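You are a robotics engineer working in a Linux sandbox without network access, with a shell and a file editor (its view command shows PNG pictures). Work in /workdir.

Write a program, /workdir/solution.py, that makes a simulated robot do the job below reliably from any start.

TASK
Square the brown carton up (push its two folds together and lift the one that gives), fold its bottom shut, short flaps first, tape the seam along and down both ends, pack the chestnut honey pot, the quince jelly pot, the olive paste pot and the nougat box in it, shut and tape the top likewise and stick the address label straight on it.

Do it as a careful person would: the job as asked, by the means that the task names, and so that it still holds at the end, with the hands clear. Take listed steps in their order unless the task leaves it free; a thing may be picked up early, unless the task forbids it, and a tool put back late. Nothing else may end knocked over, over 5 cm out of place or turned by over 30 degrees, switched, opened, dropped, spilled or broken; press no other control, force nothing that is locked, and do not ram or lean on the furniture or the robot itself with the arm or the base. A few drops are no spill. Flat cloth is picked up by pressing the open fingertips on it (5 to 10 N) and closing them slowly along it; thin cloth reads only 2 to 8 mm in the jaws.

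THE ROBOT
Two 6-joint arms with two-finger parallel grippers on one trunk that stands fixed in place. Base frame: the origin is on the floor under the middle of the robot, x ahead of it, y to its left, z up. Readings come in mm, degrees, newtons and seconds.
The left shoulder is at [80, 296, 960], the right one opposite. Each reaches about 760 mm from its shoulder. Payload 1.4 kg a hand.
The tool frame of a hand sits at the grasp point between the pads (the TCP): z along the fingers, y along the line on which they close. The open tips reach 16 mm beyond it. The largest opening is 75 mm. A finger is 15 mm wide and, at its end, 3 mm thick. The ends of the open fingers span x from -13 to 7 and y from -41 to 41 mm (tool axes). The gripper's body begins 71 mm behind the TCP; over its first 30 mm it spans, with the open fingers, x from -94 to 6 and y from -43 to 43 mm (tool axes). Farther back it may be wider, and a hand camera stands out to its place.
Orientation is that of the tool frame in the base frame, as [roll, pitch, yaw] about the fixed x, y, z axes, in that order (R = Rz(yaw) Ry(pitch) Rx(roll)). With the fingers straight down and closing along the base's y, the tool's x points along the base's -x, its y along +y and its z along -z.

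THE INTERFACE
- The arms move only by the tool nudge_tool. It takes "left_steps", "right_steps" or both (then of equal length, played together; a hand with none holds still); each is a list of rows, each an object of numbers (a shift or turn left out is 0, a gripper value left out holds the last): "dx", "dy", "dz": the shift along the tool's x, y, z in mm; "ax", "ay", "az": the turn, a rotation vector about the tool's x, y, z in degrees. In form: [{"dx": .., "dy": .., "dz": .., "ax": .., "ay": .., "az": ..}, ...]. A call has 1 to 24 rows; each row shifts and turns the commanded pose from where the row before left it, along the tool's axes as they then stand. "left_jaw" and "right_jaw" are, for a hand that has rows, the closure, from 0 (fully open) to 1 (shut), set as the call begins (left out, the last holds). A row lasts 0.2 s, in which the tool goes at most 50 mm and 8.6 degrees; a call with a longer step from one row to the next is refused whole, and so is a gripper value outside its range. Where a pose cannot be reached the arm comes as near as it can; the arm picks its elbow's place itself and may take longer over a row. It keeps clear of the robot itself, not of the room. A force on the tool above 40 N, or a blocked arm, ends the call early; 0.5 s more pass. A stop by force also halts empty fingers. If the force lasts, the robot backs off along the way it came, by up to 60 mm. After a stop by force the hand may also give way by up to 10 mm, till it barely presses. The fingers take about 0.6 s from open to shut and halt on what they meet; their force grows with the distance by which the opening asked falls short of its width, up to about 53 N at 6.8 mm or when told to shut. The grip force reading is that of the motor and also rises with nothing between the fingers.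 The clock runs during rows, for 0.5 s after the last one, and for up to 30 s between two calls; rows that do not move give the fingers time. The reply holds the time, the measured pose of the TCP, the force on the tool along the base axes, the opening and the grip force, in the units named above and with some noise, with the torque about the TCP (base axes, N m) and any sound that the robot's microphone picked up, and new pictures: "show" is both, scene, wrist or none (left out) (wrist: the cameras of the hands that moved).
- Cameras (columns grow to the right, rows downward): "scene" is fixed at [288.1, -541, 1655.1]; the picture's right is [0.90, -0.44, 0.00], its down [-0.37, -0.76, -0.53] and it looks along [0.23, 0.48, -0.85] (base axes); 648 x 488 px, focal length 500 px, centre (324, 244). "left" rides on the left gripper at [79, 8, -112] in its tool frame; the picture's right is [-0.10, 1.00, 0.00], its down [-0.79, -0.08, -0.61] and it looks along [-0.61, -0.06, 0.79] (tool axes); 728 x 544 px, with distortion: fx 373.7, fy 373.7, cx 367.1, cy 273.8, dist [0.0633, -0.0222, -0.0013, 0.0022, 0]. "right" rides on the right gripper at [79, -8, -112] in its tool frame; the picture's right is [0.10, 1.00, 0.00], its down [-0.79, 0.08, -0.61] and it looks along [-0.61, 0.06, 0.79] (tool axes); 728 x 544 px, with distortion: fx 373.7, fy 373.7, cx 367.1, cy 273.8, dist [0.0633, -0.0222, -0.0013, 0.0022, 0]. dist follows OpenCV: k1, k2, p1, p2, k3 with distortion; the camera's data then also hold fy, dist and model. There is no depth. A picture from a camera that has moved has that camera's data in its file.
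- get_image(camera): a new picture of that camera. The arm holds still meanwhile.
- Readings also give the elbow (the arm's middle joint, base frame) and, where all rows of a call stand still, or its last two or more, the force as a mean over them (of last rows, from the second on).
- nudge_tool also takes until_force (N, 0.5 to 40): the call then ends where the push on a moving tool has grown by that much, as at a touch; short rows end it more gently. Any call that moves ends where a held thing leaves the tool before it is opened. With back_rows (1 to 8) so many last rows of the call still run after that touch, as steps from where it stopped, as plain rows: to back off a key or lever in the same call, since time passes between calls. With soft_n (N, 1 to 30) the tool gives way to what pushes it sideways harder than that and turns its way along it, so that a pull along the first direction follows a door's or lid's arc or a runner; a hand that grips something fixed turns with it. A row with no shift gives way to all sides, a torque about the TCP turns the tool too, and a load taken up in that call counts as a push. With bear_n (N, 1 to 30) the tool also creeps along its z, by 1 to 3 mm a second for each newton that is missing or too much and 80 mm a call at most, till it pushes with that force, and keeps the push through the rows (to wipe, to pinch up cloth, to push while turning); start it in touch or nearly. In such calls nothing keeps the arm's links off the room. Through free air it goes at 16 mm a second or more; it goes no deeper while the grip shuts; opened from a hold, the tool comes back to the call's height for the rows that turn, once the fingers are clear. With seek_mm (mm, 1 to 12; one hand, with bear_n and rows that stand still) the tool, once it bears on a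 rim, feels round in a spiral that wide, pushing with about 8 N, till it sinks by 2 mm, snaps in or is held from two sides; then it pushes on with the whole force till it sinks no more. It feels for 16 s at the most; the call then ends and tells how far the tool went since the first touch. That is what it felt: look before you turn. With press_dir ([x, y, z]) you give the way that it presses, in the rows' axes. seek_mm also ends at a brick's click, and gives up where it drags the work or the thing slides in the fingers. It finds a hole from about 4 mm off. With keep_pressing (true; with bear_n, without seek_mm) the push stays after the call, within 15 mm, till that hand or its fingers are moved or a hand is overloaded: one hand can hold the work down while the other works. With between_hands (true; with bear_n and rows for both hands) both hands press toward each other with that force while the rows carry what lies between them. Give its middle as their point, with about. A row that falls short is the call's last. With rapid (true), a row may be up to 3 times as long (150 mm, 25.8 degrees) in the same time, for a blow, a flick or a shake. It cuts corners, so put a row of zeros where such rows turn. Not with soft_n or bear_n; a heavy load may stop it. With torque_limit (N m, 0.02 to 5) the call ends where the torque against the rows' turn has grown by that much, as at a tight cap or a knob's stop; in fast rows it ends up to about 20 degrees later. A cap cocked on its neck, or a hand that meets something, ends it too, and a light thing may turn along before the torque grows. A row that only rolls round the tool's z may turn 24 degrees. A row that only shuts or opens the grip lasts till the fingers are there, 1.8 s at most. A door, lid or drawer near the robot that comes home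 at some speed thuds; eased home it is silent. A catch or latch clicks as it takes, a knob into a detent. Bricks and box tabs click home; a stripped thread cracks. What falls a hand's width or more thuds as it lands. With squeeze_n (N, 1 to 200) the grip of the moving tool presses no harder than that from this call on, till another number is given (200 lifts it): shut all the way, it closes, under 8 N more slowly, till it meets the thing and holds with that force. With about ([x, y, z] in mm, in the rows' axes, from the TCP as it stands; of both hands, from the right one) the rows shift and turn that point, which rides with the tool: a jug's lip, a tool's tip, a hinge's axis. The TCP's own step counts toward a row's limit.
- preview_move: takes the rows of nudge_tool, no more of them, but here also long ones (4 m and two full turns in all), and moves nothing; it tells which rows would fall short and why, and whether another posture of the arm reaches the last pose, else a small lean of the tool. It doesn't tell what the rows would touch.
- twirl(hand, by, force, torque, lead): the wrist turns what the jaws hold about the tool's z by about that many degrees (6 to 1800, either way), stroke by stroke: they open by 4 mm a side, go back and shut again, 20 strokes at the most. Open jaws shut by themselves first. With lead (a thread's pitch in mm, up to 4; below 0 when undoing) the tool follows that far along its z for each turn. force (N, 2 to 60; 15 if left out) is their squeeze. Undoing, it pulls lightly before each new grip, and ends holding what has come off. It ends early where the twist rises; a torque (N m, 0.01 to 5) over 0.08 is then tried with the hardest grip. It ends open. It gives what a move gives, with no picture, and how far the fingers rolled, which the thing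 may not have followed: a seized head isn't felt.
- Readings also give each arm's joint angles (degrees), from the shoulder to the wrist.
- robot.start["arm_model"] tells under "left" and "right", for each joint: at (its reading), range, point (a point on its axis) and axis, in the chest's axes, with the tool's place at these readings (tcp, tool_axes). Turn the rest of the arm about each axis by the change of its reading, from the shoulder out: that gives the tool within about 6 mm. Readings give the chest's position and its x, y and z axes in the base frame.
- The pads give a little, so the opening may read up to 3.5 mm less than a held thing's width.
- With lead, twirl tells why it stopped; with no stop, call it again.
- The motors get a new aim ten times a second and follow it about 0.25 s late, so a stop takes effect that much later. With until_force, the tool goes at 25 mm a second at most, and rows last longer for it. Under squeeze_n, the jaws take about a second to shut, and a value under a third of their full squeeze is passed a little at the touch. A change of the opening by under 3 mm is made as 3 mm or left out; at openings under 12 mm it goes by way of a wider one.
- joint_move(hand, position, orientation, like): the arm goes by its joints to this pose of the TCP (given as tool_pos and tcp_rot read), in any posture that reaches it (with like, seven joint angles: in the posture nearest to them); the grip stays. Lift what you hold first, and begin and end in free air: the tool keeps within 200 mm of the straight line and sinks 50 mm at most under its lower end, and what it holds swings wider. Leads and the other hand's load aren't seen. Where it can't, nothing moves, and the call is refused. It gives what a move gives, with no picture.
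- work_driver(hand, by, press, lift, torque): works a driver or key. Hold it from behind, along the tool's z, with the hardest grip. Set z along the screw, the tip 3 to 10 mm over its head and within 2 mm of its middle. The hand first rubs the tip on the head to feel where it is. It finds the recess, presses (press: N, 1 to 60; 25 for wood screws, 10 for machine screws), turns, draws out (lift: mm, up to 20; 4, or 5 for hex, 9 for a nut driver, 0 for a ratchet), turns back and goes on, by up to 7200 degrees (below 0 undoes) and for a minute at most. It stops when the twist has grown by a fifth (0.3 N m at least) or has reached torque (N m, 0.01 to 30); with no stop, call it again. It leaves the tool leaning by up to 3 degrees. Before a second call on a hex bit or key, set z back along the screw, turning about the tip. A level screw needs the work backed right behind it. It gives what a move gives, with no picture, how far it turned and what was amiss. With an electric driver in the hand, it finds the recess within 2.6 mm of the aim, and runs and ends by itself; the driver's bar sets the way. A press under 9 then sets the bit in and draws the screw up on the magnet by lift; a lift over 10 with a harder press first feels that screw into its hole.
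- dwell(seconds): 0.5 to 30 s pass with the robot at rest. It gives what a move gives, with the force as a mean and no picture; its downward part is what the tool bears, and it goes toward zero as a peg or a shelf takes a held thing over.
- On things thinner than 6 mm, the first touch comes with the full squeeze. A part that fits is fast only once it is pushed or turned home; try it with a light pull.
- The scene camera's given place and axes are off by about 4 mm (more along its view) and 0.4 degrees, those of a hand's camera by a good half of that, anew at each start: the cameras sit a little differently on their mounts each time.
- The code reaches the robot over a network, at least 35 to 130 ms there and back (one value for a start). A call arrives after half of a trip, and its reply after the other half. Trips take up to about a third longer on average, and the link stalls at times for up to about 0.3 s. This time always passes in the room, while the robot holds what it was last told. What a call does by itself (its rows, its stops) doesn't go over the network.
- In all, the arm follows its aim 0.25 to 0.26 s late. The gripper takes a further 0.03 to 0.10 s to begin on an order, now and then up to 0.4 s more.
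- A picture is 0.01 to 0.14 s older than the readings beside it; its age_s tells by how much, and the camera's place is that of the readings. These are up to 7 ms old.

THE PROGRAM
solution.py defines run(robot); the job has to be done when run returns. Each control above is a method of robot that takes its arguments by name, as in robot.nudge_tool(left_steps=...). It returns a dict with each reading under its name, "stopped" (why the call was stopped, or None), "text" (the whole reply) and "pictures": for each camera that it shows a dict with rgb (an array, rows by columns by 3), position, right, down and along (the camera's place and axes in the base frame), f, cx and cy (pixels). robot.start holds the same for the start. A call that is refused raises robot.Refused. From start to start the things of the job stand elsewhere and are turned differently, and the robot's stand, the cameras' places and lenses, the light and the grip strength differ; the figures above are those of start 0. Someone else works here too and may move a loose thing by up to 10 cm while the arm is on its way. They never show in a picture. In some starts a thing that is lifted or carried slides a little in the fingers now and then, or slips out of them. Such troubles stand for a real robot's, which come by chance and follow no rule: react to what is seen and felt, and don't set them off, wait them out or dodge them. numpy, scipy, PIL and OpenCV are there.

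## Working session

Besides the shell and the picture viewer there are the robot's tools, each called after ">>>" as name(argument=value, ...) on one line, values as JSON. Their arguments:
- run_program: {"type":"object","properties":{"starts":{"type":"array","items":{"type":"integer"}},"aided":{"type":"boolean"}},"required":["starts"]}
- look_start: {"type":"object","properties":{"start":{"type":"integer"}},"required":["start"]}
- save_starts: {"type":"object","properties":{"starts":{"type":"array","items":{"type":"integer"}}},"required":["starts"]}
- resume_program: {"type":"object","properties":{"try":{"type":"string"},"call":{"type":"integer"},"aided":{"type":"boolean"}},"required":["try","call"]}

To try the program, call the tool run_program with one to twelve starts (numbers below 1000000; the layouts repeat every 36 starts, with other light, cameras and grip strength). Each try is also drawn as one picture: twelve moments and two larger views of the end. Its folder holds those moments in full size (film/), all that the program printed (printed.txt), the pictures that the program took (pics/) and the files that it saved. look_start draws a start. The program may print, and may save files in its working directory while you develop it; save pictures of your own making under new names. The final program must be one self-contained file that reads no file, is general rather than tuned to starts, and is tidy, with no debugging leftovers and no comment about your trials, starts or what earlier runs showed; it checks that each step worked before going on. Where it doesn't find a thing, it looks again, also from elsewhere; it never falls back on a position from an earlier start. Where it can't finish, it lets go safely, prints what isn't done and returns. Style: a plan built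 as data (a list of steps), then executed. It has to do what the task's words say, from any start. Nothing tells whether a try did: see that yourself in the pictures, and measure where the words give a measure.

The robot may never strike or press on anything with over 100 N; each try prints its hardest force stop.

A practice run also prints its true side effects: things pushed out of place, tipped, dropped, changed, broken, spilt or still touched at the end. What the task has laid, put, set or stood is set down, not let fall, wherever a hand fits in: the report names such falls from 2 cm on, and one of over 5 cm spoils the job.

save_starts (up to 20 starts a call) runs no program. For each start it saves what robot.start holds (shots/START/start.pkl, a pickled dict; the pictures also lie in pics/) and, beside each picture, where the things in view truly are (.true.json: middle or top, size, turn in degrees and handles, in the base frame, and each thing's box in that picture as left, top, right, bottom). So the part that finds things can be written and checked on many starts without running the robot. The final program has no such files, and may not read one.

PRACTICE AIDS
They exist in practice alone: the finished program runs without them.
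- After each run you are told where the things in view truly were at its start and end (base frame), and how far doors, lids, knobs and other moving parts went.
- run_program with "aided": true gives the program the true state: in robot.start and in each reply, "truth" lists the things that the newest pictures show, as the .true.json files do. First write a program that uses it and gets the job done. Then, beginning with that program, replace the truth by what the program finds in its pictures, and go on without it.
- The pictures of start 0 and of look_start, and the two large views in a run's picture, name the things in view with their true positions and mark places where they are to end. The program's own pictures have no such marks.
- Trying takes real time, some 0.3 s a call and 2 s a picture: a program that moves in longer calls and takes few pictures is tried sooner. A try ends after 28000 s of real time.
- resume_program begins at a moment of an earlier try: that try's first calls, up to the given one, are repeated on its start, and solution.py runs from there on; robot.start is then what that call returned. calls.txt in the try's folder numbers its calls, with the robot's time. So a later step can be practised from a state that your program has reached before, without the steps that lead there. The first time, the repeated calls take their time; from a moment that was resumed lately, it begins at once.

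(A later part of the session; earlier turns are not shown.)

```bash
cd /workdir && cat src/b_vision.py; cat dev/dv.py dev/dry.py dev/build.py
```

```text
# ---------------------------------------------------------------- pictures

TABLE_TINT = vec(-0.23, -0.25)


def ramp(values, zero, one):
    return np.clip((values - zero) / (one - zero), 0, 1)


def log_colours(rgb):
    """Per pixel: log(red / green), log(blue / green), log(green)."""
    level = np.log(cv2.GaussianBlur(rgb.astype(np.float32), (0, 0), 0.8) + 4)
    return np.dstack([level[..., 0] - level[..., 1], level[..., 2] - level[..., 1], level[..., 1]])


def colour_cast(rgb):
    """A camera's colour cast and brightness, taken from the green table."""
    colours = log_colours(rgb)
    green = (colours[..., 0] < -0.05) & (colours[..., 1] < -0.1) & (colours[..., 2] > 3.8)
    if green.mean() < 0.01:
        return vec(0, 0, 4.8)
    return np.median(colours[green], 0) - np.r_[TABLE_TINT, 0]


COLOURS = {
    'table': lambda r, b, v: ramp(r, -0.04, -0.14) * ramp(b, 0, -0.1) * ramp(v, -1.3, -0.9),
    'card': lambda r, b, v: (np.minimum(ramp(r, -0.2, 0.17), ramp(b, -0.1, -0.32)) * ramp(r, 0.5, 0.36)
                             * ramp(b, -0.85, -0.62) * ramp(v, -2.0, -1.3)),
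    'red': lambda r, b, v: ramp(r, 0.1, 0.8) * ramp(b, -0.9, -0.55),
    'tape': lambda r, b, v: ramp(b, -0.45, -0.95) * ramp(r, 0.0, 0.25),
    'yellow': lambda r, b, v: np.minimum(ramp(r, -0.2, 0.1), ramp(b, -0.3, -0.55)),
    'white': lambda r, b, v: ramp(np.hypot(r, b), 0.3, 0.1) * ramp(v, -0.1, 0.4),
    'blue': lambda r, b, v: ramp(b - r, 0.15, 0.6),
    'dark': lambda r, b, v: ramp(v, -0.35, -0.8) * ramp(b, -0.25, -0.05) * ramp(b - r, 0.6, 0.4),
}


def camera_frame(picture):
    axes_given = np.array([picture['right'], picture['down'], picture['along']], float).T
    return pose(picture['position'], Rotation.from_matrix(axes_given).as_matrix())


def own_hand_parts(width):
    """Convex parts of the gripper in the tool frame."""
    fingers = [[(x, s * (width / 2 + y), z) for x, y, z in
                [(-13, 0, 14), (7, 0, 14), (-13, 4, 14), (7, 4, 14), (5, 0, -68), (5, 28, -68), (5, 28, -55),
                 (-92, 0, -68), (-92, 28, -68), (-92, 0, -55), (-92, 28, -55)]] for s in (-1, 1)]
    return [np.array(finger, float) for finger in fingers] + [block((-94, 8), (-46, 46), (-112, -61)).corners()]


class View:
    """A picture free of distortion, with the camera's frame and the pixels that tell nothing."""

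    def __init__(self, camera, picture, cast):
        self.camera, self.read = camera, camera_frame(picture)
        self.frame, self.q = self.read, None
        self.focal, self.centre = vec(picture['f'], picture.get('fy', picture['f'])), vec(picture['cx'], picture['cy'])
        self.rgb = np.ascontiguousarray(picture['rgb'])
        self.hidden = np.zeros(self.rgb.shape[:2], np.uint8)
        if 'dist' in picture:
            lens = np.array([[self.focal[0], 0, self.centre[0]], [0, self.focal[1], self.centre[1]], [0, 0, 1]])
            self.rgb = cv2.undistort(self.rgb, lens, np.array(picture['dist'], float))
            inside = cv2.undistort(255 - self.hidden, lens, np.array(picture['dist'], float))
            self.hidden = cv2.dilate((inside < 250).astype(np.uint8), np.ones((5, 5)))
        self.colours = log_colours(self.rgb) - cast.astype(np.float32)
        self.likeness = {}

    def like(self, colour):
        if colour not in self.likeness:
            self.likeness[colour] = COLOURS[colour](*np.moveaxis(self.colours, 2, 0)).astype(np.float32)
        return self.likeness[colour]

    def local(self, points, frame=None):
        frame = self.frame if frame is None else frame
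        return (np.asarray(points, float) - frame[:3, 3]) @ frame[:3, :3]

    def project(self, points, frame=None):
        local = self.local(points, frame)
        return local[..., :2] / np.maximum(local[..., 2:], 8) * self.focal + self.centre

    def ray(self, pixels):
        flat = (np.asarray(pixels, float) - self.centre) / self.focal
        return unit(np.concatenate([flat, np.ones(flat.shape[:-1] + (1,))], -1) @ self.frame[:3, :3].T)

    def on_level(self, pixels, z):
        ray = self.ray(pixels)
        return self.frame[:3, 3] + ray * (z - self.frame[2, 3]) / ray[..., 2:]

    def outline(self, parts, frame=None, grow=0):
        mask = np.zeros_like(self.hidden)
        for part in parts:
            if self.local(part, frame)[:, 2].max() > 8:
                hull = cv2.convexHull(np.clip(self.project(part, frame) * 8, -2e5, 2e5).astype(np.int32))
                cv2.fillConvexPoly(mask, hull, 1, shift=3)
        return cv2.dilate(mask, np.ones((2 * grow + 1,) * 2)) if grow else mask

    def hide_balls(self, middles, radii):
        for pixel, depth, radius in zip(self.project(middles), self.local(middles)[:, 2], radii):
            if depth > radius + 20 and np.abs(pixel).max() < 3000:
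                cv2.circle(self.hidden, tuple(int(p) for p in pixel), int((radius + 5) * self.focal[0] / depth), 1, -1)

    def at(self, image, pixels, outside=0.0, order=1):
        return map_coordinates(image, [pixels[..., 1], pixels[..., 0]], order=order, cval=outside)

    def sees(self, points):
        return (self.at(self.hidden, self.project(points), 1, 0) == 0) & (self.local(points)[..., 2] > 20)

    def sample(self, colour, points):
        """How much of the colour shows at these points; 0 where they can't be seen."""
        return self.at(self.like(colour), self.project(points)) * self.sees(points)


def rim_samples(view, frame, parts, hidden, gap):
    """Points along the outline of convex parts: (corner, corner, share), their pixels and outward normals."""
    corners, pairs, first = view.project(np.vstack(parts), frame), [], 0
    ahead = view.local(np.vstack(parts), frame)[:, 2] > 15
    for part in parts:
        hull = first + cv2.convexHull(corners[first:first + len(part)].astype(np.float32), returnPoints=False).ravel()
        if ahead[hull].all() and len(hull) > 2:
            pairs += list(zip(hull, np.roll(hull, -1)))
        first += len(part)
    pairs = np.array(pairs, int).reshape(-1, 2)
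    counts = np.clip(norm(corners[pairs[:, 1]] - corners[pairs[:, 0]]) / gap + 0.7, 0, 40).astype(int)
    a, b = np.repeat(pairs, counts, 0).T
    share = np.concatenate([(np.arange(n) + 0.5) / n for n in counts if n] or [[]])[:, None]
    points = np.vstack(parts)
    pixels = view.project(points[a] * (1 - share) + points[b] * share, frame)
    along = unit(corners[b] - corners[a])
    normals = np.c_[along[:, 1], -along[:, 0]]
    covered = view.outline(parts, frame)
    free = view.at(hidden, pixels, 1, 0) == 0
    for out in (1.6, 5):
        free &= view.at(covered, pixels + out * normals, 1, 0) == 0
    return a[free], b[free], share[free], pixels[free], normals[free]


def find_steps(view, image, hidden, pixels, normals, reach, width=3):
    """Where the image drops most along each normal: distance in pixels, and size of the drop."""
    steps = np.arange(-reach - width, reach + width + 1)
    lines = pixels[:, None] + steps[None, :, None] * normals[:, None]
    values, blind = view.at(image, lines), view.at(hidden, lines, 1, 0)
    count = 2 * reach + 1
    drop = sum(values[:, width - k:][:, :count] - values[:, width + k:][:, :count] for k in range(1, width + 1)) / width
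    drop[(blind[:, :count] + blind[:, 2 * width:]) > 0] = 0
    best = np.clip((drop * (1 - 0.3 * (steps[width:-width] / reach) ** 2)).argmax(1), 1, count - 2)
    before, peak, after = (drop[np.arange(len(best)), best + k] for k in (-1, 0, 1))
    return best - reach + np.clip(0.5 * (before - after) / np.minimum(before - 2 * peak + after, -1e-6), -1, 1), peak


class Fit:
    """Fits the outlines of a model to pictures.

    shape(values) gives {colour: convex parts}. Each camera may also lie a little off its frame. With
    sway, the cameras' frames depend on further unknowns: sway(view, extra) gives the frame.
    """

    def __init__(self, shape, guess, spread, views, reach=24, screens=(), sway=None, extra_spread=(), gap=12):
        self.shape, self.views, self.gap = shape, views, gap
        self.sway = sway or (lambda view, extra: view.frame)
        self.own, self.shared = len(guess), len(guess) + len(extra_spread)
        slack = [vec(.8, .8, .8, .12, .12, .12) if sway else vec(2.5, 2.5, 2.5, .5, .5, .5) for _ in views]
        self.prior = np.r_[guess, np.zeros(len(extra_spread) + 6 * len(views))]
        self.spread = np.concatenate([spread, extra_spread] + slack)
        self.all = self.prior.copy()
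        self.hidden = [view.hidden | view.outline(screens, grow=2) for view in views]
        for radius in [r for r in (48, 36, 24, 24, 16, 16, 10, 10, 6, 4, 4) if r <= reach]:
            self.improve(radius)
        self.values, self.extra = self.all[:self.own], self.all[self.own:self.shared]

    def frame(self, index, values=None):
        values = self.all if values is None else values
        return nudged(self.sway(self.views[index], values[self.own:self.shared]), values[self.shared + 6 * index:][:6])

    def improve(self, radius):
        tiny, unit_steps = 1e-3, np.eye(len(self.all))
        shapes = [self.shape(self.all[:self.own] + tiny * step[:self.own]) for step in unit_steps[:self.own]]
        shape, slopes, misses, looked = self.shape(self.all[:self.own]), [], [], 0
        for index, view in enumerate(self.views):
            frame = self.frame(index)
            others = [*range(self.own, self.shared), *range(self.shared + 6 * index, self.shared + 6 * index + 6)]
            frames = [self.frame(index, self.all + tiny * unit_steps[k]) for k in others]
            for colour, parts in shape.items():
                a, b, share, pixels, normals = rim_samples(view, frame, parts, self.hidden[index], self.gap)
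                miss, drop = find_steps(view, view.like(colour), self.hidden[index], pixels, normals, radius)
                good, looked = drop > 0.3, looked + len(a)

                def across(model, camera):
                    points = np.vstack(model[colour])
                    moved = view.project(points[a] * (1 - share) + points[b] * share, camera) - pixels
                    return (moved * normals).sum(1)[good] / tiny
                slope = np.zeros((good.sum(), len(self.all)))
                slope[:, :self.own] = np.transpose([across(model, frame) for model in shapes])
                slope[:, others] = np.transpose([across(shape, camera) for camera in frames])
                slopes.append(slope)
                misses.append(miss[good])
        slope, miss, scale = np.vstack(slopes), np.concatenate(misses), max(radius / 4, 0.9)
        change, stiffness = np.zeros(len(self.all)), self.spread ** -2.0
        for soften in (3, 1.5, 1, 1):
            weight = 1 / (1 + ((miss - slope @ change) / (scale * soften)) ** 2) / (2 * scale) ** 2
            system = slope.T @ (slope * weight[:, None]) + np.diag(stiffness)
            change = np.linalg.solve(system, slope.T @ (weight * miss) + stiffness * (self.prior - self.all))
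        self.all = self.all + change
        self.matched = int((np.abs(miss - slope @ change) < 2).sum())
        self.quality = self.matched / max(looked, 1)
        self.system, self.doubt = system, np.sqrt(np.diag(np.linalg.inv(system)))[:self.own]


def table_moves(about, reach, step, turns=(0,)):
    """Ways in which a thing may have been shifted on the table and turned about a point; and how far."""
    steps = np.arange(-int(reach / step), int(reach / step) + 1) * step
    x, y, yaw = np.reshape(np.meshgrid(steps, steps, turns), (3, -1))
    return pose(about + np.c_[x, y, 0 * x], spin(2, yaw)) @ pose(-about), np.hypot(x, y) + 2 * np.abs(yaw)


def match(views, marks, frames):
    """For each frame of a thing, how well its marks (colour, points, weight) show: 1 at best."""
    score = np.zeros(len(frames))
    for colour, points, weight in marks:
        points = np.asarray(points, float) @ np.swapaxes(frames[:, :3, :3], 1, 2) + frames[:, None, :3, 3]
        shown, seen = 0.0, 0.0
        for view in views:
            pixels = np.rint(view.project(points)).astype(int)
            column, row = (np.clip(pixels[..., k], 0, size - 1) for k, size in enumerate(view.hidden.shape[::-1]))
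            sees = (view.hidden[row, column] == 0) & (column == pixels[..., 0]) & (row == pixels[..., 1])
            shown, seen = shown + (view.like(colour)[row, column] * sees).mean(1), seen + sees.mean(1)
        score += weight * (shown + 0.1) / (seen + 0.2)
    return score
"""development harness: checkpoints, logging"""
import sys, pickle, os, time, traceback, gzip
sys.path.insert(0,'/workdir/dev')
from main import *
import main
np.set_printoptions(precision=1,suppress=True,linewidth=220)
class Proxy:
    def __init__(s,r,n=0): s._r=r; s.n=n; s.start=r.start; s.Refused=r.Refused; s.truth={}; s.t=0; s.fresh={}
    def __getattr__(s,k):
        f=getattr(s._r,k)
        def g(**kw):
            r=f(**kw); s.n+=1; s.t=r.get('t',s.t)
            if r.get('truth'): s.fresh={t['name']:t for t in r['truth']}; s.truth.update(s.fresh)
            if r.get('stopped'): print(f'  STOP#{s.n}',r['stopped'][:110])
            for l in r.get('text','').split('\n'):
                if not l.startswith(('left_','right_','t:','chest','left joints','right joints','stopped','taken','force stops','stops so')) and l.strip() and 'stops so far' not in l: print(f'  #{s.n}',l[:150])
            return r
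        return g
def state(job,tag='',cams=('scene',),gun=False,names=()):
    rb=job.rig.robot; T={}; vs=[]
    for c in cams: vs.append(job.rig.picture(c)); T.update(rb.fresh)
    o=f'{tag} #{rb.n} |'
    for n,t in sorted(T.items(),key=lambda k:(k[0].split()[-2:],k[0])):
        if n=='brown carton': o+=f" C{[int(v) for v in t['centre']]} y{t['yaw']:.0f} t{t['tilt']}"
        elif 'flap' in n or 'wall' in n:
            if n.endswith(('right wall','back wall')) and 'brown carton left wall' in T: continue
            o+=' '+''.join(w[0] for w in n.split()[2:]).replace('bf','B').replace('tf','T')+f"{t['now']:.0f}"
        elif ('gun' in n and gun) or ('tape' in n and 'gun' not in n) or any(k in n for k in names): o+=f" {n[:10]}{t.get('centre')} y{t.get('yaw')} t{t.get('tilt')}"
    print(o); return vs
def rep(job,h,tag=''):
    a=job.rig[h]; e=change_between(a.tool,a.goal)
    print(f'{tag} {h[0]} p{a.tool[:3,3]} lag{e[:3]} {e[3:]} F{a.force} w{a.width} q{a.q.round().astype(int)}')
def save(job,name):
    rb=job.rig.robot; job.rig.robot=None; keep={k:job.__dict__.pop(k) for k in ('views','fit') if k in job.__dict__}
    pickle.dump((job,rb.n,rb.truth),open(f'ck_{name}.pkl','wb')); job.rig.robot=rb; job.__dict__.update(keep); print(f'== {name} call {rb.n} t{rb.t}')
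def restore(robot,run,name):
    job,n,truth=pickle.load(open(f'/workdir/runs/{run}/ck_{name}.pkl','rb')); job.rig.robot=Proxy(robot,n); job.rig.robot.truth=truth
    for k,v in Job.__new__(Job).__dict__.items(): pass
    job.__dict__.setdefault('gun',None); c=job.carton
    if c is not None and 'tipped' not in c.__dict__: job.keep(Carton(np.r_[place(c.frame,c.folds()[:2].mean(0))[:2],yaw_of(c.frame[:3,2])],c.opened))
    return job
def begin(robot):
    rb=Proxy(robot); rb.truth={t['name']:t for t in robot.start.get('truth',[])}; return Job(rb)
def dump(obj,name):
    for v in obj.get('views',[]): v.likeness={}; v.colours=v.colours.astype(np.float16)
    pickle.dump(obj,open(name,'wb'))
    for v in obj.get('views',[]): v.colours=v.colours.astype(np.float32)
def undump(name):
    obj=pickle.load(open(name,'rb'))
    for v in obj.get('views',[]): v.colours=v.colours.astype(np.float32)
    return obj
def draw(view,parts=(),frame=None,col=(255,0,255),im=None,wire=False):
    if im is None:
        im=view.rgb[:,:,::-1].copy(); cv2.drawContours(im,cv2.findContours(view.hidden,1,1)[0],-1,(255,255,0),1)
    if wire:
        for p in parts: cv2.polylines(im,[cv2.convexHull(np.clip(view.project(p,frame)*8,-2e5,2e5).astype(np.int32))],True,col,1,shift=3)
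    elif len(parts): cv2.drawContours(im,cv2.findContours(view.outline(parts,frame),1,1)[0],-1,col,1)
    return im
def truth_things(job):
    T=job.rig.robot.truth; job.rig.things.pop('unknown',None)
    for n,t in T.items():
        if 'centre' in t and 'size' in t and 'carton' not in n and 'label' not in n.replace('label feeder','') and 'gun' not in n:
            job.rig.things[n]=[Box(flat_pose(*t['centre'][:2],t['yaw'],t['centre'][2]),t['size'])]
    print(list(job.rig.things))
def tip_pose(point,rotation): return pose(point-rotation@TIP,rotation)
def pad_pose(point,rotation,width,side): return pose(point-rotation@vec(-1,side*width/2,15),rotation)
def check(job,h,T,skip=('table','carton','other'),w=None):
    q,room=job.rig[h].reach(T); c=job.rig.clearance(h,q,skip=skip,width=w); print(h,q.round(),round(float(room)),round(float(c))); return room>0 and c>-3
def tilts(rig,n,z,spread,x=None):
    zz=unit(unit(z)+rig.random.normal(0,1,(n,3))*rig.random.uniform(0,spread,(n,1)))
    R=axes(zz,rig.random.normal(0,1,(n,3)) if x is None else np.broadcast_to(x,(n,3))+rig.random.normal(0,spread,(n,3)))
    return R,np.degrees(np.arccos(np.clip(zz@unit(z),-1,1)))
def spot_of(job):
    x,y,yaw=job.carton.spot; F=flat_pose(x,y,yaw,0)
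    return (lambda s,u,z: place(F,[u,110-s,z])),F[:3,0],F[:3,1]
def now(job,*names):
    T=job.rig.robot.truth; return [T.get('brown carton '+n,{}).get('now') for n in names]
def cs(job,tag=''):
    c=job.carton; print(f'{tag} fit {c.spot} o{c.opened:.0f} B{c.flaps[0].round().astype(int)} T{c.flaps[1].round().astype(int)} q{job.fit.quality:.2f}/{job.fit.matched}')
def sheet(job,views,name,parts=None,scale=.6,cols=3):
    ims=[cv2.resize(draw(v,job.carton.parts() if parts is None else parts,wire=True),(int(728*scale),int(544*scale)),interpolation=cv2.INTER_AREA) for v in views]
    ims+=[ims[0]*0]*(-len(ims)%min(cols,len(ims))); cv2.imwrite(name,np.vstack([np.hstack(ims[i:i+cols]) for i in range(0,len(ims),cols)]))
def why(rig,hand,ways,cost=0,skip=(),width=None,work=None,margin=0,other=None):
    q,room=rig[hand].reach(ways); ok=np.where(room.min(1)>3)[0]; print(' WHY',hand,'reach',len(ok),'of',len(q),'per pt',(room>3).sum(0))
    if not len(ok): k=room.min(1).argmax(); print('  best room',room[k],q[k,room[k].argmin()]); return
    ok=ok[:1200]; g=np.concatenate([rig.clearance(hand,q[p],skip,width,work,other) for p in np.array_split(ok,len(ok)//40+1)]); print('  clear per pt',(g>0).sum(0))
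    k=ok[g.min(1).argmax()]; m,r=rig[hand].balls(q[k],width); out=[]
    for n,bs in [('trunk',TRUNK),*rig.things.items(),('work',work or [])]:
        if n in skip: continue
        for i,b in enumerate(bs):
            d=b.distance(m)-r
            if n=='work': d[...,-20:]+=MAY_TOUCH
            j=np.unravel_index(d.argmin(),d.shape); out.append((round(float(d.min())),n,i,'pt',int(j[0]),'ball',int(j[1])))
    o=rig[LEFT if hand==RIGHT else RIGHT].balls(other); d=(norm(m[...,:,None,:]-o[0][...,None,:,:])-o[1]-r[:,None]-8); j=np.unravel_index(d.argmin(),d.shape); out.append((round(float(d.min())),'other',[int(v) for v in j]))
    print('  gaps',g[g.min(1).argmax()],'z',ways[k,0,:3,2]*100,ways[k,-1,:3,2]*100,sorted(out,key=lambda v:v[0])[:3])
_choose=Rig.choose
def _c(s,*a,**k):
    try: return _choose(s,*a,**k)
    except Trouble:
        if VERBOSE[0]: why(s,*a,**k)
        raise
Rig.choose=_c; VERBOSE=[True]
def gun_truth(job):
    t=[t for n,t in job.rig.robot.truth.items() if 'gun' in n][0]; return flat_pose(*t['centre'][:2],t['yaw'],749)@pose((141,-50.5,0))
def tq(job,h): return np.array(job.rig.reply.get(h+'_ft_torque',[0,0,0]))*10
def others(job,skip=('carton','pot','nougat','feeder','leaflet')):
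    for n,t in job.rig.robot.fresh.items():
        if not any(k in n for k in skip): print('   ',{k:v for k,v in t.items() if k not in('box',)})
"""dry run of solution.py with an ideal robot and blank pictures"""
import sys; sys.path.insert(0,'/workdir/dev'); sys.path.insert(0,'/workdir')
import os; os.makedirs('/tmp/dry',exist_ok=True); os.chdir('/tmp/dry')
import dv
from dv import *
class Fake:
    Refused=KeyError; start={}
    def reply(s):
        r={'stopped':None,'text':'','t':0}
        for h in HANDS:
            r[h+'_tool_pos']=s.T[h][:3,3].tolist(); r[h+'_tcp_rot']=Rotation.from_matrix(s.T[h][:3,:3]).as_euler('xyz',degrees=True).tolist(); r[h+'_width']=s.w[h]; r[h+'_wrist_force']=[0,0,0]; r[h+'_gripper_force']=0
        return r
    def nudge_tool(s,**k):
        for h in HANDS:
            for r in k.get(h+'_steps',[]):
                d=vec(r['dx'],r['dy'],r['dz']); a=vec(r['ax'],r['ay'],r['az'])
                assert norm(d)<=50*(3 if k.get('rapid') else 1) and (norm(a)<=8.6*(3 if k.get('rapid') else 1) or norm(a[:2])<1e-3),r
                s.T[h]=s.T[h]@pose(d,turn(a))
            if h+'_jaw' in k: s.w[h]=75*(1-k[h+'_jaw'])
        return s.reply()
    def dwell(s,**k): return s.reply()
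    def get_image(s,camera):
        p=dict(pickle.load(open('/workdir/shots/5/start.pkl','rb'))['pictures'][camera])
        if camera in HANDS:
            F=s.T[camera]@s.job.rig[camera].given_mount; p.update(position=F[:3,3],right=F[:3,0],down=F[:3,1],along=F[:3,2]); p['rgb']=p['rgb']*0
        return {'pictures':{camera:p}}
fake=Fake(); old=dv.restore
def restore(robot,run,name):
    job=old(robot,run,name); fake.T={h:job.rig[h].aim for h in HANDS}; fake.w={h:job.rig[h].width for h in HANDS}; fake.job=job; return job
dv.restore=restore; dv.state=lambda job,tag='',cams=('scene',),**k:[job.rig.picture(c) for c in cams]; dv.rep=lambda *a,**k:None
class F2:
    def __init__(s,shape,guess,*a,**k): s.values=np.array(guess,float); s.quality=1; s.matched=100; s.doubt=s.values*0
dv.Fit=main.Fit=F2
main.Rig.touch=lambda s,ways,far,**k:(s.move({h:shifted(s[h].goal,w*far/2) for h,w in ways.items()}),list(ways))[1]
main.match=dv.match=lambda views,marks,frames:np.ones(len(frames))
main.spot_gun=lambda views:fake.job.gun if fake.job.gun is not None else flat_pose(481,-507,15,749)@pose((141,-50.5,0))
import solution; t=time.time(); solution.run(fake); print('DRY OK',round(time.time()-t,1))
import glob
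def build(out='/workdir/dev/main.py'):
    open(out,'w').write(''.join(open(f).read() for f in sorted(glob.glob('/workdir/src/[a-z]_*.py'))))
if __name__=='__main__': build()
```

```bash
cd /workdir && cat runs/052_start5/solution.py; echo ------; cat runs/030_start5/solution.py; echo -----; cat runs/039_start5/solution.py; echo ----; cat runs/047_start5/solution.py; ls runs | tail -5; ls runs/052_start5
```

```text
import sys; sys.path.insert(0,'/workdir/dev')
from dv import *
def run(robot):
    job=restore(robot,'049_start5','standing'); rig=job.rig; end=BOTTOM; SEAM=spin(2,122.)@X; FAR=np.cross(SEAM,Z)
    c=job.carton; L,R,N,F=(c.wall_toward(d) for d in (SEAM,-SEAM,-FAR,FAR)); A,B=F,N
    for wall in (L,R):
        c=job.carton; sq=c.opened_to(90+.5*(90-c.opened),(wall+2)%4); there=sq.folded(end,{wall:48}).changed(opened=90).placed((420,-120),L,SEAM)
        states=[c,c,sq]+[sq.folded(end,{wall:a}) for a in (12,24,36,48)]+[there,there.folded(end,{wall:27})]
        job.bend(RIGHT,states,end,wall); state(job,'bent')
        if wall==L: job.let_go(RIGHT); job.find_carton([RIGHT],shear=4,flaps=3); cs(job)
    job.find_carton([LEFT],shear=3,flaps=3,reach=30); cs(job); save(job,'locked')
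    states=job.folding(end,{L:100})
    wl=job.pick(LEFT,states,job.pushes(states,end,L,(68,58),(-45,45),FAR))
    job.follow({LEFT:wl},{LEFT:0},states[-1]); rep(job,LEFT); job.let_go(RIGHT)
    job.find_carton([RIGHT],shear=2,flaps=4,reach=30); cs(job); state(job); save(job,'shortL')
    c=job.carton; states=job.folding(end,{R:96})
    rig.things['sweep']=[c.folded(end,{A:a}).flap(end,A) for a in (20,40,60,80)]
    wr=job.pick(RIGHT,states,job.pushes(states,end,R,(71,72),(22,50),c.outward(B),75),75); del rig.things['sweep']
    job.follow({RIGHT:wr},{RIGHT:75},states[-1]); rep(job,LEFT); rep(job,RIGHT); state(job,'shorts')
    rig.move({LEFT:rig[LEFT].goal@pose(-40*Z)}); job.keep(job.carton.folded(end,{L:95})); state(job,'held'); save(job,'shorts')
    job.bend(LEFT,job.folding(end,{A:70})+[job.carton.folded(end,{A:42})],end,A,SEAM); rep(job,LEFT); state(job,'A')
    rig.move({RIGHT:rig[RIGHT].goal@pose(-40*Z)}); job.keep(job.carton.folded(end,{L:86,R:86})); rig.park(RIGHT); job.let_go(LEFT)
    job.find_carton([LEFT],shear=2,flaps=4); cs(job); state(job,'A alone'); save(job,'longA')
    job.bend(LEFT,job.folding(end,{B:70})+[job.carton.folded(end,{B:42})],end,B,SEAM); rep(job,LEFT); job.let_go(LEFT)
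    job.find_carton([LEFT],shear=2,flaps=4); cs(job); state(job,'roof'); save(job,'roof')
------
import sys; sys.path.insert(0,'/workdir/dev')
from dv import *
def run(robot):
    job=restore(robot,'022_start5','dragged'); rig=job.rig
    rig.things['gun']=[Box(flat_pose(481,-507,15,749),(307,135,58))]
    P,t,l=spot_of(job); rig.shift(LEFT,Z*50)
    n=3000; tilt=rig.random.uniform(20,50,n); sw=rig.random.uniform(-25,25,n); sg=rig.random.choice([-1,1],n)
    d=spin(2,sw)@t; z=d*sin(tilt)[:,None]-Z*cos(tilt)[:,None]; R=axes(z,y=t*sg[:,None])
    low=np.stack([np.full(n,-1.),-sg*3.,np.full(n,15.)],1)
    at=lambda s,u,zz:pose(P(s,u,zz)-np.einsum('nij,nj->ni',R,low),R)
    W=np.stack([at(146,u,zz) for u,zz in ((-143,760),(-143,726.5),(-120,726.5))],1)
    x,y,yaw=job.carton.spot(); rig.things['sweep']=[block((-118,130),(-270,180),(770,890),flat_pose(x,y,yaw,0))]
    k=rig.choose(LEFT,W,abs(tilt-42)+abs(sw),skip=('carton','table'),width=0); print(rig.chosen,tilt[k],sw[k],sg[k]); W=W[k]; del rig.things['sweep']
    rig.travel(LEFT,W[0],jaws={LEFT:0},margin=15); rig.move({LEFT:W[1]}); rig.settle({LEFT:W[1]},1)
    rig.shift(LEFT,t*23,step=6)
    rig.shift(LEFT,-Z*14,step=3); rep(job,LEFT,'pin'); print(place(rig[LEFT].tool,low[k]))
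    v=rig.look(RIGHT,P(300,-40,730),-Z,300)
    f=Fit(flat_shape,job.carton.spot()+np.r_[t[:2]*10,0],(10,10,4),[v],24); print(f.values,f.quality)
    job.keep(Carton.lying(*f.values)); save(job,'pinned')
    P,t,l=spot_of(job)
    tilt=rig.random.uniform(10,50,n); sw=rig.random.uniform(-50,35,n)
    d=spin(2,sw)@l; z=d*sin(tilt)[:,None]-Z*cos(tilt)[:,None]; R=axes(z,y=l*sg[:,None]); 
    W=np.stack([at(s,-100,zz) for s,zz in ((395,760),(395,723),(377,723),(220,865),(150,850))],1)
    k=rig.choose(RIGHT,W,abs(tilt-40)+.3*abs(sw),skip=('carton','table'),width=0); print(rig.chosen,tilt[k],sw[k],sg[k]); W=W[k]
    rig.travel(RIGHT,W[0],jaws={RIGHT:0},margin=15); rig.move({RIGHT:W[1]}); rig.settle({RIGHT:W[1]},1); rep(job,RIGHT,'low')
    rig.shift(RIGHT,l*8); print(rig.touch({RIGHT:l},30)); rep(job,RIGHT,'in'); save(job,'atfold')
    G=rig[RIGHT].goal
    for phi in (0,5,10,20,35,55,75,90):
        rig.move({RIGHT:shifted(G,l*(160*(1-cos(phi))+12*cos(phi))+Z*(160*sin(phi)-phi*.1))},step=6); rep(job,RIGHT,str(phi)); state(job,str(phi))
    rep(job,LEFT); save(job,'raised')
-----
import sys; sys.path.insert(0,'/workdir/dev')
from dv import *
def run(robot):
    job=restore(robot,'037_start5','standing'); rig=job.rig; truth_things(job)
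    v=rig.picture('scene'); a,b=v.on_level([[357,218],[465,358]],TABLE); print(a,b)
    rig.things['leaflet']=[block((0,200),(-215,215),(0,120),flat_pose(*((a+b)/2)[:2],yaw_of(a-b)-90)),block((50,150),(-215,215),(120,280),flat_pose(*((a+b)/2)[:2],yaw_of(a-b)-90))]
    job.keep(Carton((439,-22,-9),51))
    vs=[rig.look(RIGHT,job.carton.frame[:3,3],unit(X+Y*.4-Z*1.2),380),v]; job.measure(vs,shear=6,flaps=3); cs(job); save(job,'lying')
    c=job.carton; n=4000; best=[]
    for wall in (RIGHT_END,LEFT_END):
        G,sl,al=job.pinches(c,BOTTOM,wall,n); yaw=rig.random.uniform(-180,180,n); spot=np.array([390,-150])
        E0=c.changed(spot=(0,0,0),tipped=90).frame; E=pose(np.r_[spot,0],spin(2,yaw))@E0
        W=np.stack([c.frame@G@pose(-Z*45),c.frame@G,pose(Z*60)@c.frame@G,pose(Z*40)@E@G,E@G,E@G@pose(-Z*45)],1)
        q,room=rig[RIGHT].reach(W); ok=room.min(1)>5
        try:
            k0=rig.clearance(RIGHT,q[ok,:2],('carton',),30,c.boxes()).min(1); cost=.3*abs(wrap(yaw[ok],180))+3*np.maximum(15-k0,0)+3*np.maximum(15-room[ok].min(1),0)+1e3*(k0<0); k=np.where(ok)[0][cost.argmin()]
            print(wall,ok.sum(),cost.min(),sl[k],al[k],yaw[k],q[k,1],q[k,4]); best.append((cost.min(),W[k],c.changed(spot=np.r_[spot,yaw[k]],tipped=90)))
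        except ValueError: pass
    _,W,end=min(best,key=lambda b:b[0]); h=RIGHT
    rig.travel(h,W[0],jaws={h:30},margin=15); rig.settle({h:W[0]}); rig.move({h:W[1]},step=10); rig.settle({h:W[1]}); rep(job,h,'at')
    rig.grip(h,0,hold=5,squeeze_n=30); rep(job,h,'shut'); state(job)
    rig.move({h:W[2]},step=10); rep(job,h,'up'); rig.shift(h,-Z*15,step=5); rep(job,h,'down'); rig.shift(h,Z*15,step=5); rep(job,h,'up'); state(job); save(job,'lifted')
    rig[h].load=c.balls(W[1]); del rig.things['carton']
    rig.travel(h,W[3],step=22,twist=6,margin=15); rep(job,h,'turned'); state(job)
    rig.move({h:W[4]},step=6); rep(job,h,'set'); state(job); rig[h].load=np.zeros((0,4)); job.keep(end)
    rig.grip(h,30,hold=4); rig.move({h:W[5]}); rig.park(h)
    vs=[rig.look(RIGHT,job.carton.frame[:3,3],unit(X*.3+Y*.5-Z),420)]+state(job,'up'); job.measure(vs,shear=8,flaps=3,reach=36); cs(job); save(job,'standing'); sheet(job,vs,'a.png')
----
import sys; sys.path.insert(0,'/workdir/dev')
from dv import *
def run(robot):
    job=restore(robot,'039_start5','lifted'); rig=job.rig; h=RIGHT
    G=flat_pose(481,-507,15,749)@pose((141,-50.5,0)); rig.things['gun']=gun_boxes(G)
    c=job.carton; g=inverse(shifted(c.frame,60*Z))@rig[h].goal; wall=LEFT_END
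    end=c.changed(spot=(0,0,-148),tipped=90,opened=74); end=end.changed(spot=end.spot+np.r_[vec(420,-120)-end.frame[:2,3],0])
    flap=lambda s:s.boxes()[4+wall].frame
    g=inverse(shifted(flap(c),60*Z))@rig[h].goal; E=flap(end)@g; print(rig[h].reach(E),E[:3,2])
    rig[h].load=c.balls(shifted(rig[h].goal,-60*Z)); del rig.things['carton']
    rig.travel(h,shifted(E,40*Z),step=22,twist=6,margin=15); state(job,'air'); rig.move({h:E},step=6); rig[h].load=np.zeros((0,4)); job.keep(end); state(job,'set'); save(job,'set')
    for a in (10,20,30,40,48):
        s=end.folded(BOTTOM,{wall:a}); rig.move({h:flap(s)@g},step=6,twist=3); print(a,rig[h].force,tq(job,h),change_between(rig[h].tool,rig[h].goal),end=''); state(job)
    rig.robot.dwell(seconds=4); rig.move({h:flap(end.folded(BOTTOM,{wall:27}))@g},step=6,twist=3)
    rig.grip(h,30,hold=4); rig.move({h:rig[h].goal@pose(-50*Z)}); job.keep(end.folded(BOTTOM,{wall:27}).opened_to(90,wall)); rig.park(h)
    vs=[rig.look(RIGHT,job.carton.frame[:3,3],unit(X*.3+Y*.5-Z),420)]+state(job,'up'); job.measure(vs,shear=5,flaps=4,reach=36); cs(job); save(job,'locked'); sheet(job,vs,'a.png')
048_start5
049_start5
050_start5
051_start5
052_start5
calls.txt
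ck_locked.pkl
ck_longA.pkl
ck_roof.pkl
ck_shortL.pkl
ck_shorts.pkl
film
film.png
pics
printed.txt
solution.py
```

View /workdir/runs/052_start5/film.png

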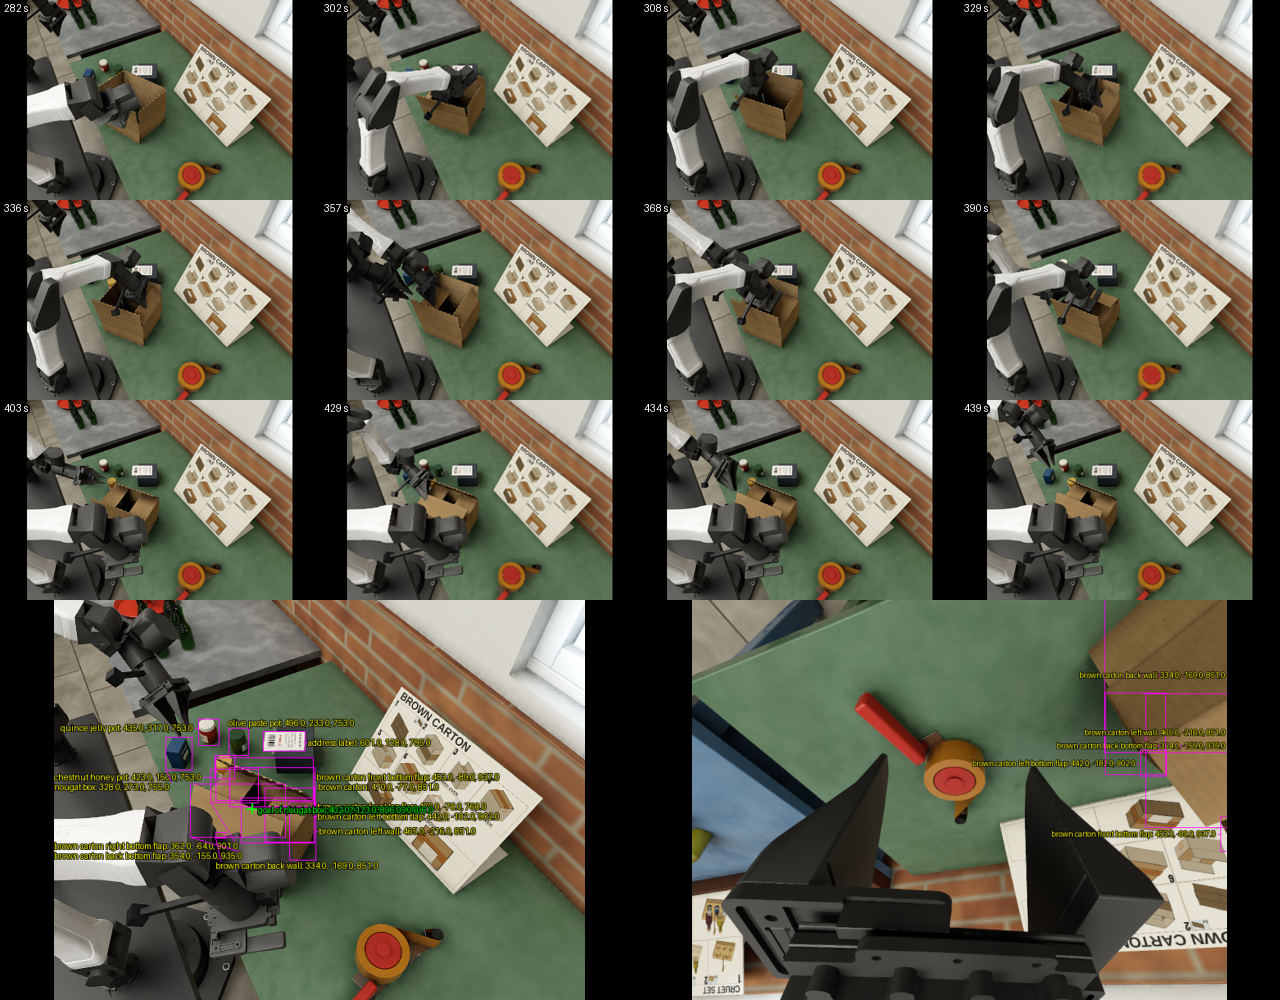

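```bash
cd /workdir && ls; ls runs/052_start5/film runs/052_start5/pics | head -60; cat runs/052_start5/printed.txt | tail -40
```

```text
dev
pics
runs
shots
solution.py
src
start0
v
runs/052_start5/film:
00_282s.png
01_302s.png
02_308s.png
03_329s.png
04_336s.png
05_357s.png
06_368s.png
07_390s.png
08_403s.png
09_429s.png
10_434s.png
11_439s.png

runs/052_start5/pics:
234_scene.json
234_scene.png
247_scene.json
247_scene.png
250_scene.json
250_scene.png
252_right.json
252_right.png
264_scene.json
264_scene.png
265_scene.json
265_scene.png
267_left.json
267_left.png
276_scene.json
276_scene.png
278_right.json
278_right.png
279_scene.json
279_scene.png
285_scene.json
285_scene.png
287_scene.json
287_scene.png
300_scene.json
300_scene.png
305_scene.json
305_scene.png
307_left.json
307_left.png
308_scene.json
308_scene.png
322_scene.json
322_scene.png
324_left.json
324_left.png
325_scene.json
325_scene.png
right [15.4  9.2 18.8] [337.3 -33.  959.5] [ 25.5   8.1 -96.3] [ -0.6  51.2 -85.9]
bent #198 | bB-2 fB1 lB0 rB28 C[504, -63, 851] y129 t90 lw83 bT-2 rT1
 fit [ 435.3 -115.9 -140.8] o83 B[ 1 -1 -1 27] T[ 0  7 -3  1] q0.97/102
right [14.5  9.2 19. ] [ 482.  -207.6  959.5] [ 24.4  16.8 -95.5] [ 48.1 -21.1 -85.1]
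bent #214 | bB-2 fB-2 lB27 rB25 C[487, -83, 852] y128 t90 lw84 bT-4 lT9
 fit [ 421.9 -127.5 -141.6] o83 B[ 0 27 -1 24] T[ 0  8 -3  2] q0.77/60
== locked call 217 t339.7
left [42.4 16.9  1.4] [324.9 -59.1 976.4] [ 45.4 -32.  -83.2] [ 37.8 -56.7 -73.2]
 l p[353.1 -95.1 911.8] lag[-17.3  13.9 -23.8] [ 5.3  4.1 -1.2] F[0.5 4.3 8.6] w0.0 q[ 45  21 111   4  82  69]
 fit [ 410.6 -130.2 -143.4] o86 B[  0  25  -1 100] T[ 1  8 -4  1] q0.97/85
 #229 | bB-2 fB-2 lB24 rB99 C[477, -82, 852] y126 t90 lw88 bT-3 rT1
== shortL call 229 t356.6
right [15.8  0.9 45. ] [ 395.5 -204.2  991.1] [ 15.8  48.  -86.3] [ 24.1  15.6 -95.8]
 l p[345.4 -88.9 900.3] lag[ -9.6   7.7 -12.2] [ 3.   2.1 -1. ] F[ 1.  -0.6  3.9] w0.0 q[ 45  21 112   6  83  69]
 r p[ 369.2 -152.2  910.1] lag[-0.9  6.  -2.2] [ 1.5  0.7 -0.4] F[-1.2 -2.6  2.5] w74.9 q[ 27  10 109  45  89  -6]
shorts #235 | bB-2 fB-1 lB93 rB101 C[476, -80, 851] y126 t90 lw88 bT-3 lT9 rT1
held #237 | bB-2 fB-1 lB93 rB94 C[476, -79, 851] y126 t90 lw88 bT-3 lT9 rT1
== shorts call 237 t369.2
left [12.3  6.4 34. ] [421.   -6.6 963. ] [ 57.4 -77.6 -26.2] [ 71.6 -67.  -19.5]
 l p[387.9 -29.1 947. ] lag[-0.1 -2.2  0.4] [-0.5  0.6 -0.3] F[-0.4  0.4 -1.1] w2.9 q[ 51  13 141 -52  98 -42]
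A #249 | bB-1 fB42 lB93 rB93 C[479, -74, 851] y127 t90 lw88 bT-5 lT9 rT1
 fit [ 404.9 -127.1 -143.8] o88 B[36 86 -1 86] T[ 1  8 -3  1] q0.94/132
A alone #257 | bB-1 fB36 lB88 rB83 C[479, -74, 851] y127 t90 lw88 bT-5 rT1
== longA call 257 t406.9
left [22.4  9.2 18.6] [279.7 -96.7 963. ] [ 55.  -73.7 -39.2] [ 33.2 -89.7 -29.1]
 l p[312.1 -72.7 950.2] lag[ 1.7  0.9 -2.9] [ 1.1 -0.4  0.5] F[ 0.7 -0.9  0. ] w3.1 q[ 42  10 137 -39  63  37]
 fit [ 398.  -125.2 -146. ] o89 B[37 86 40 86] T[ 2  5 -3  1] q0.90/114
roof #273 | bB37 fB30 lB85 rB86 C[470, -77, 851] y124 t90 lw90 fT0 rT1
== roof call 273 t438.3
```

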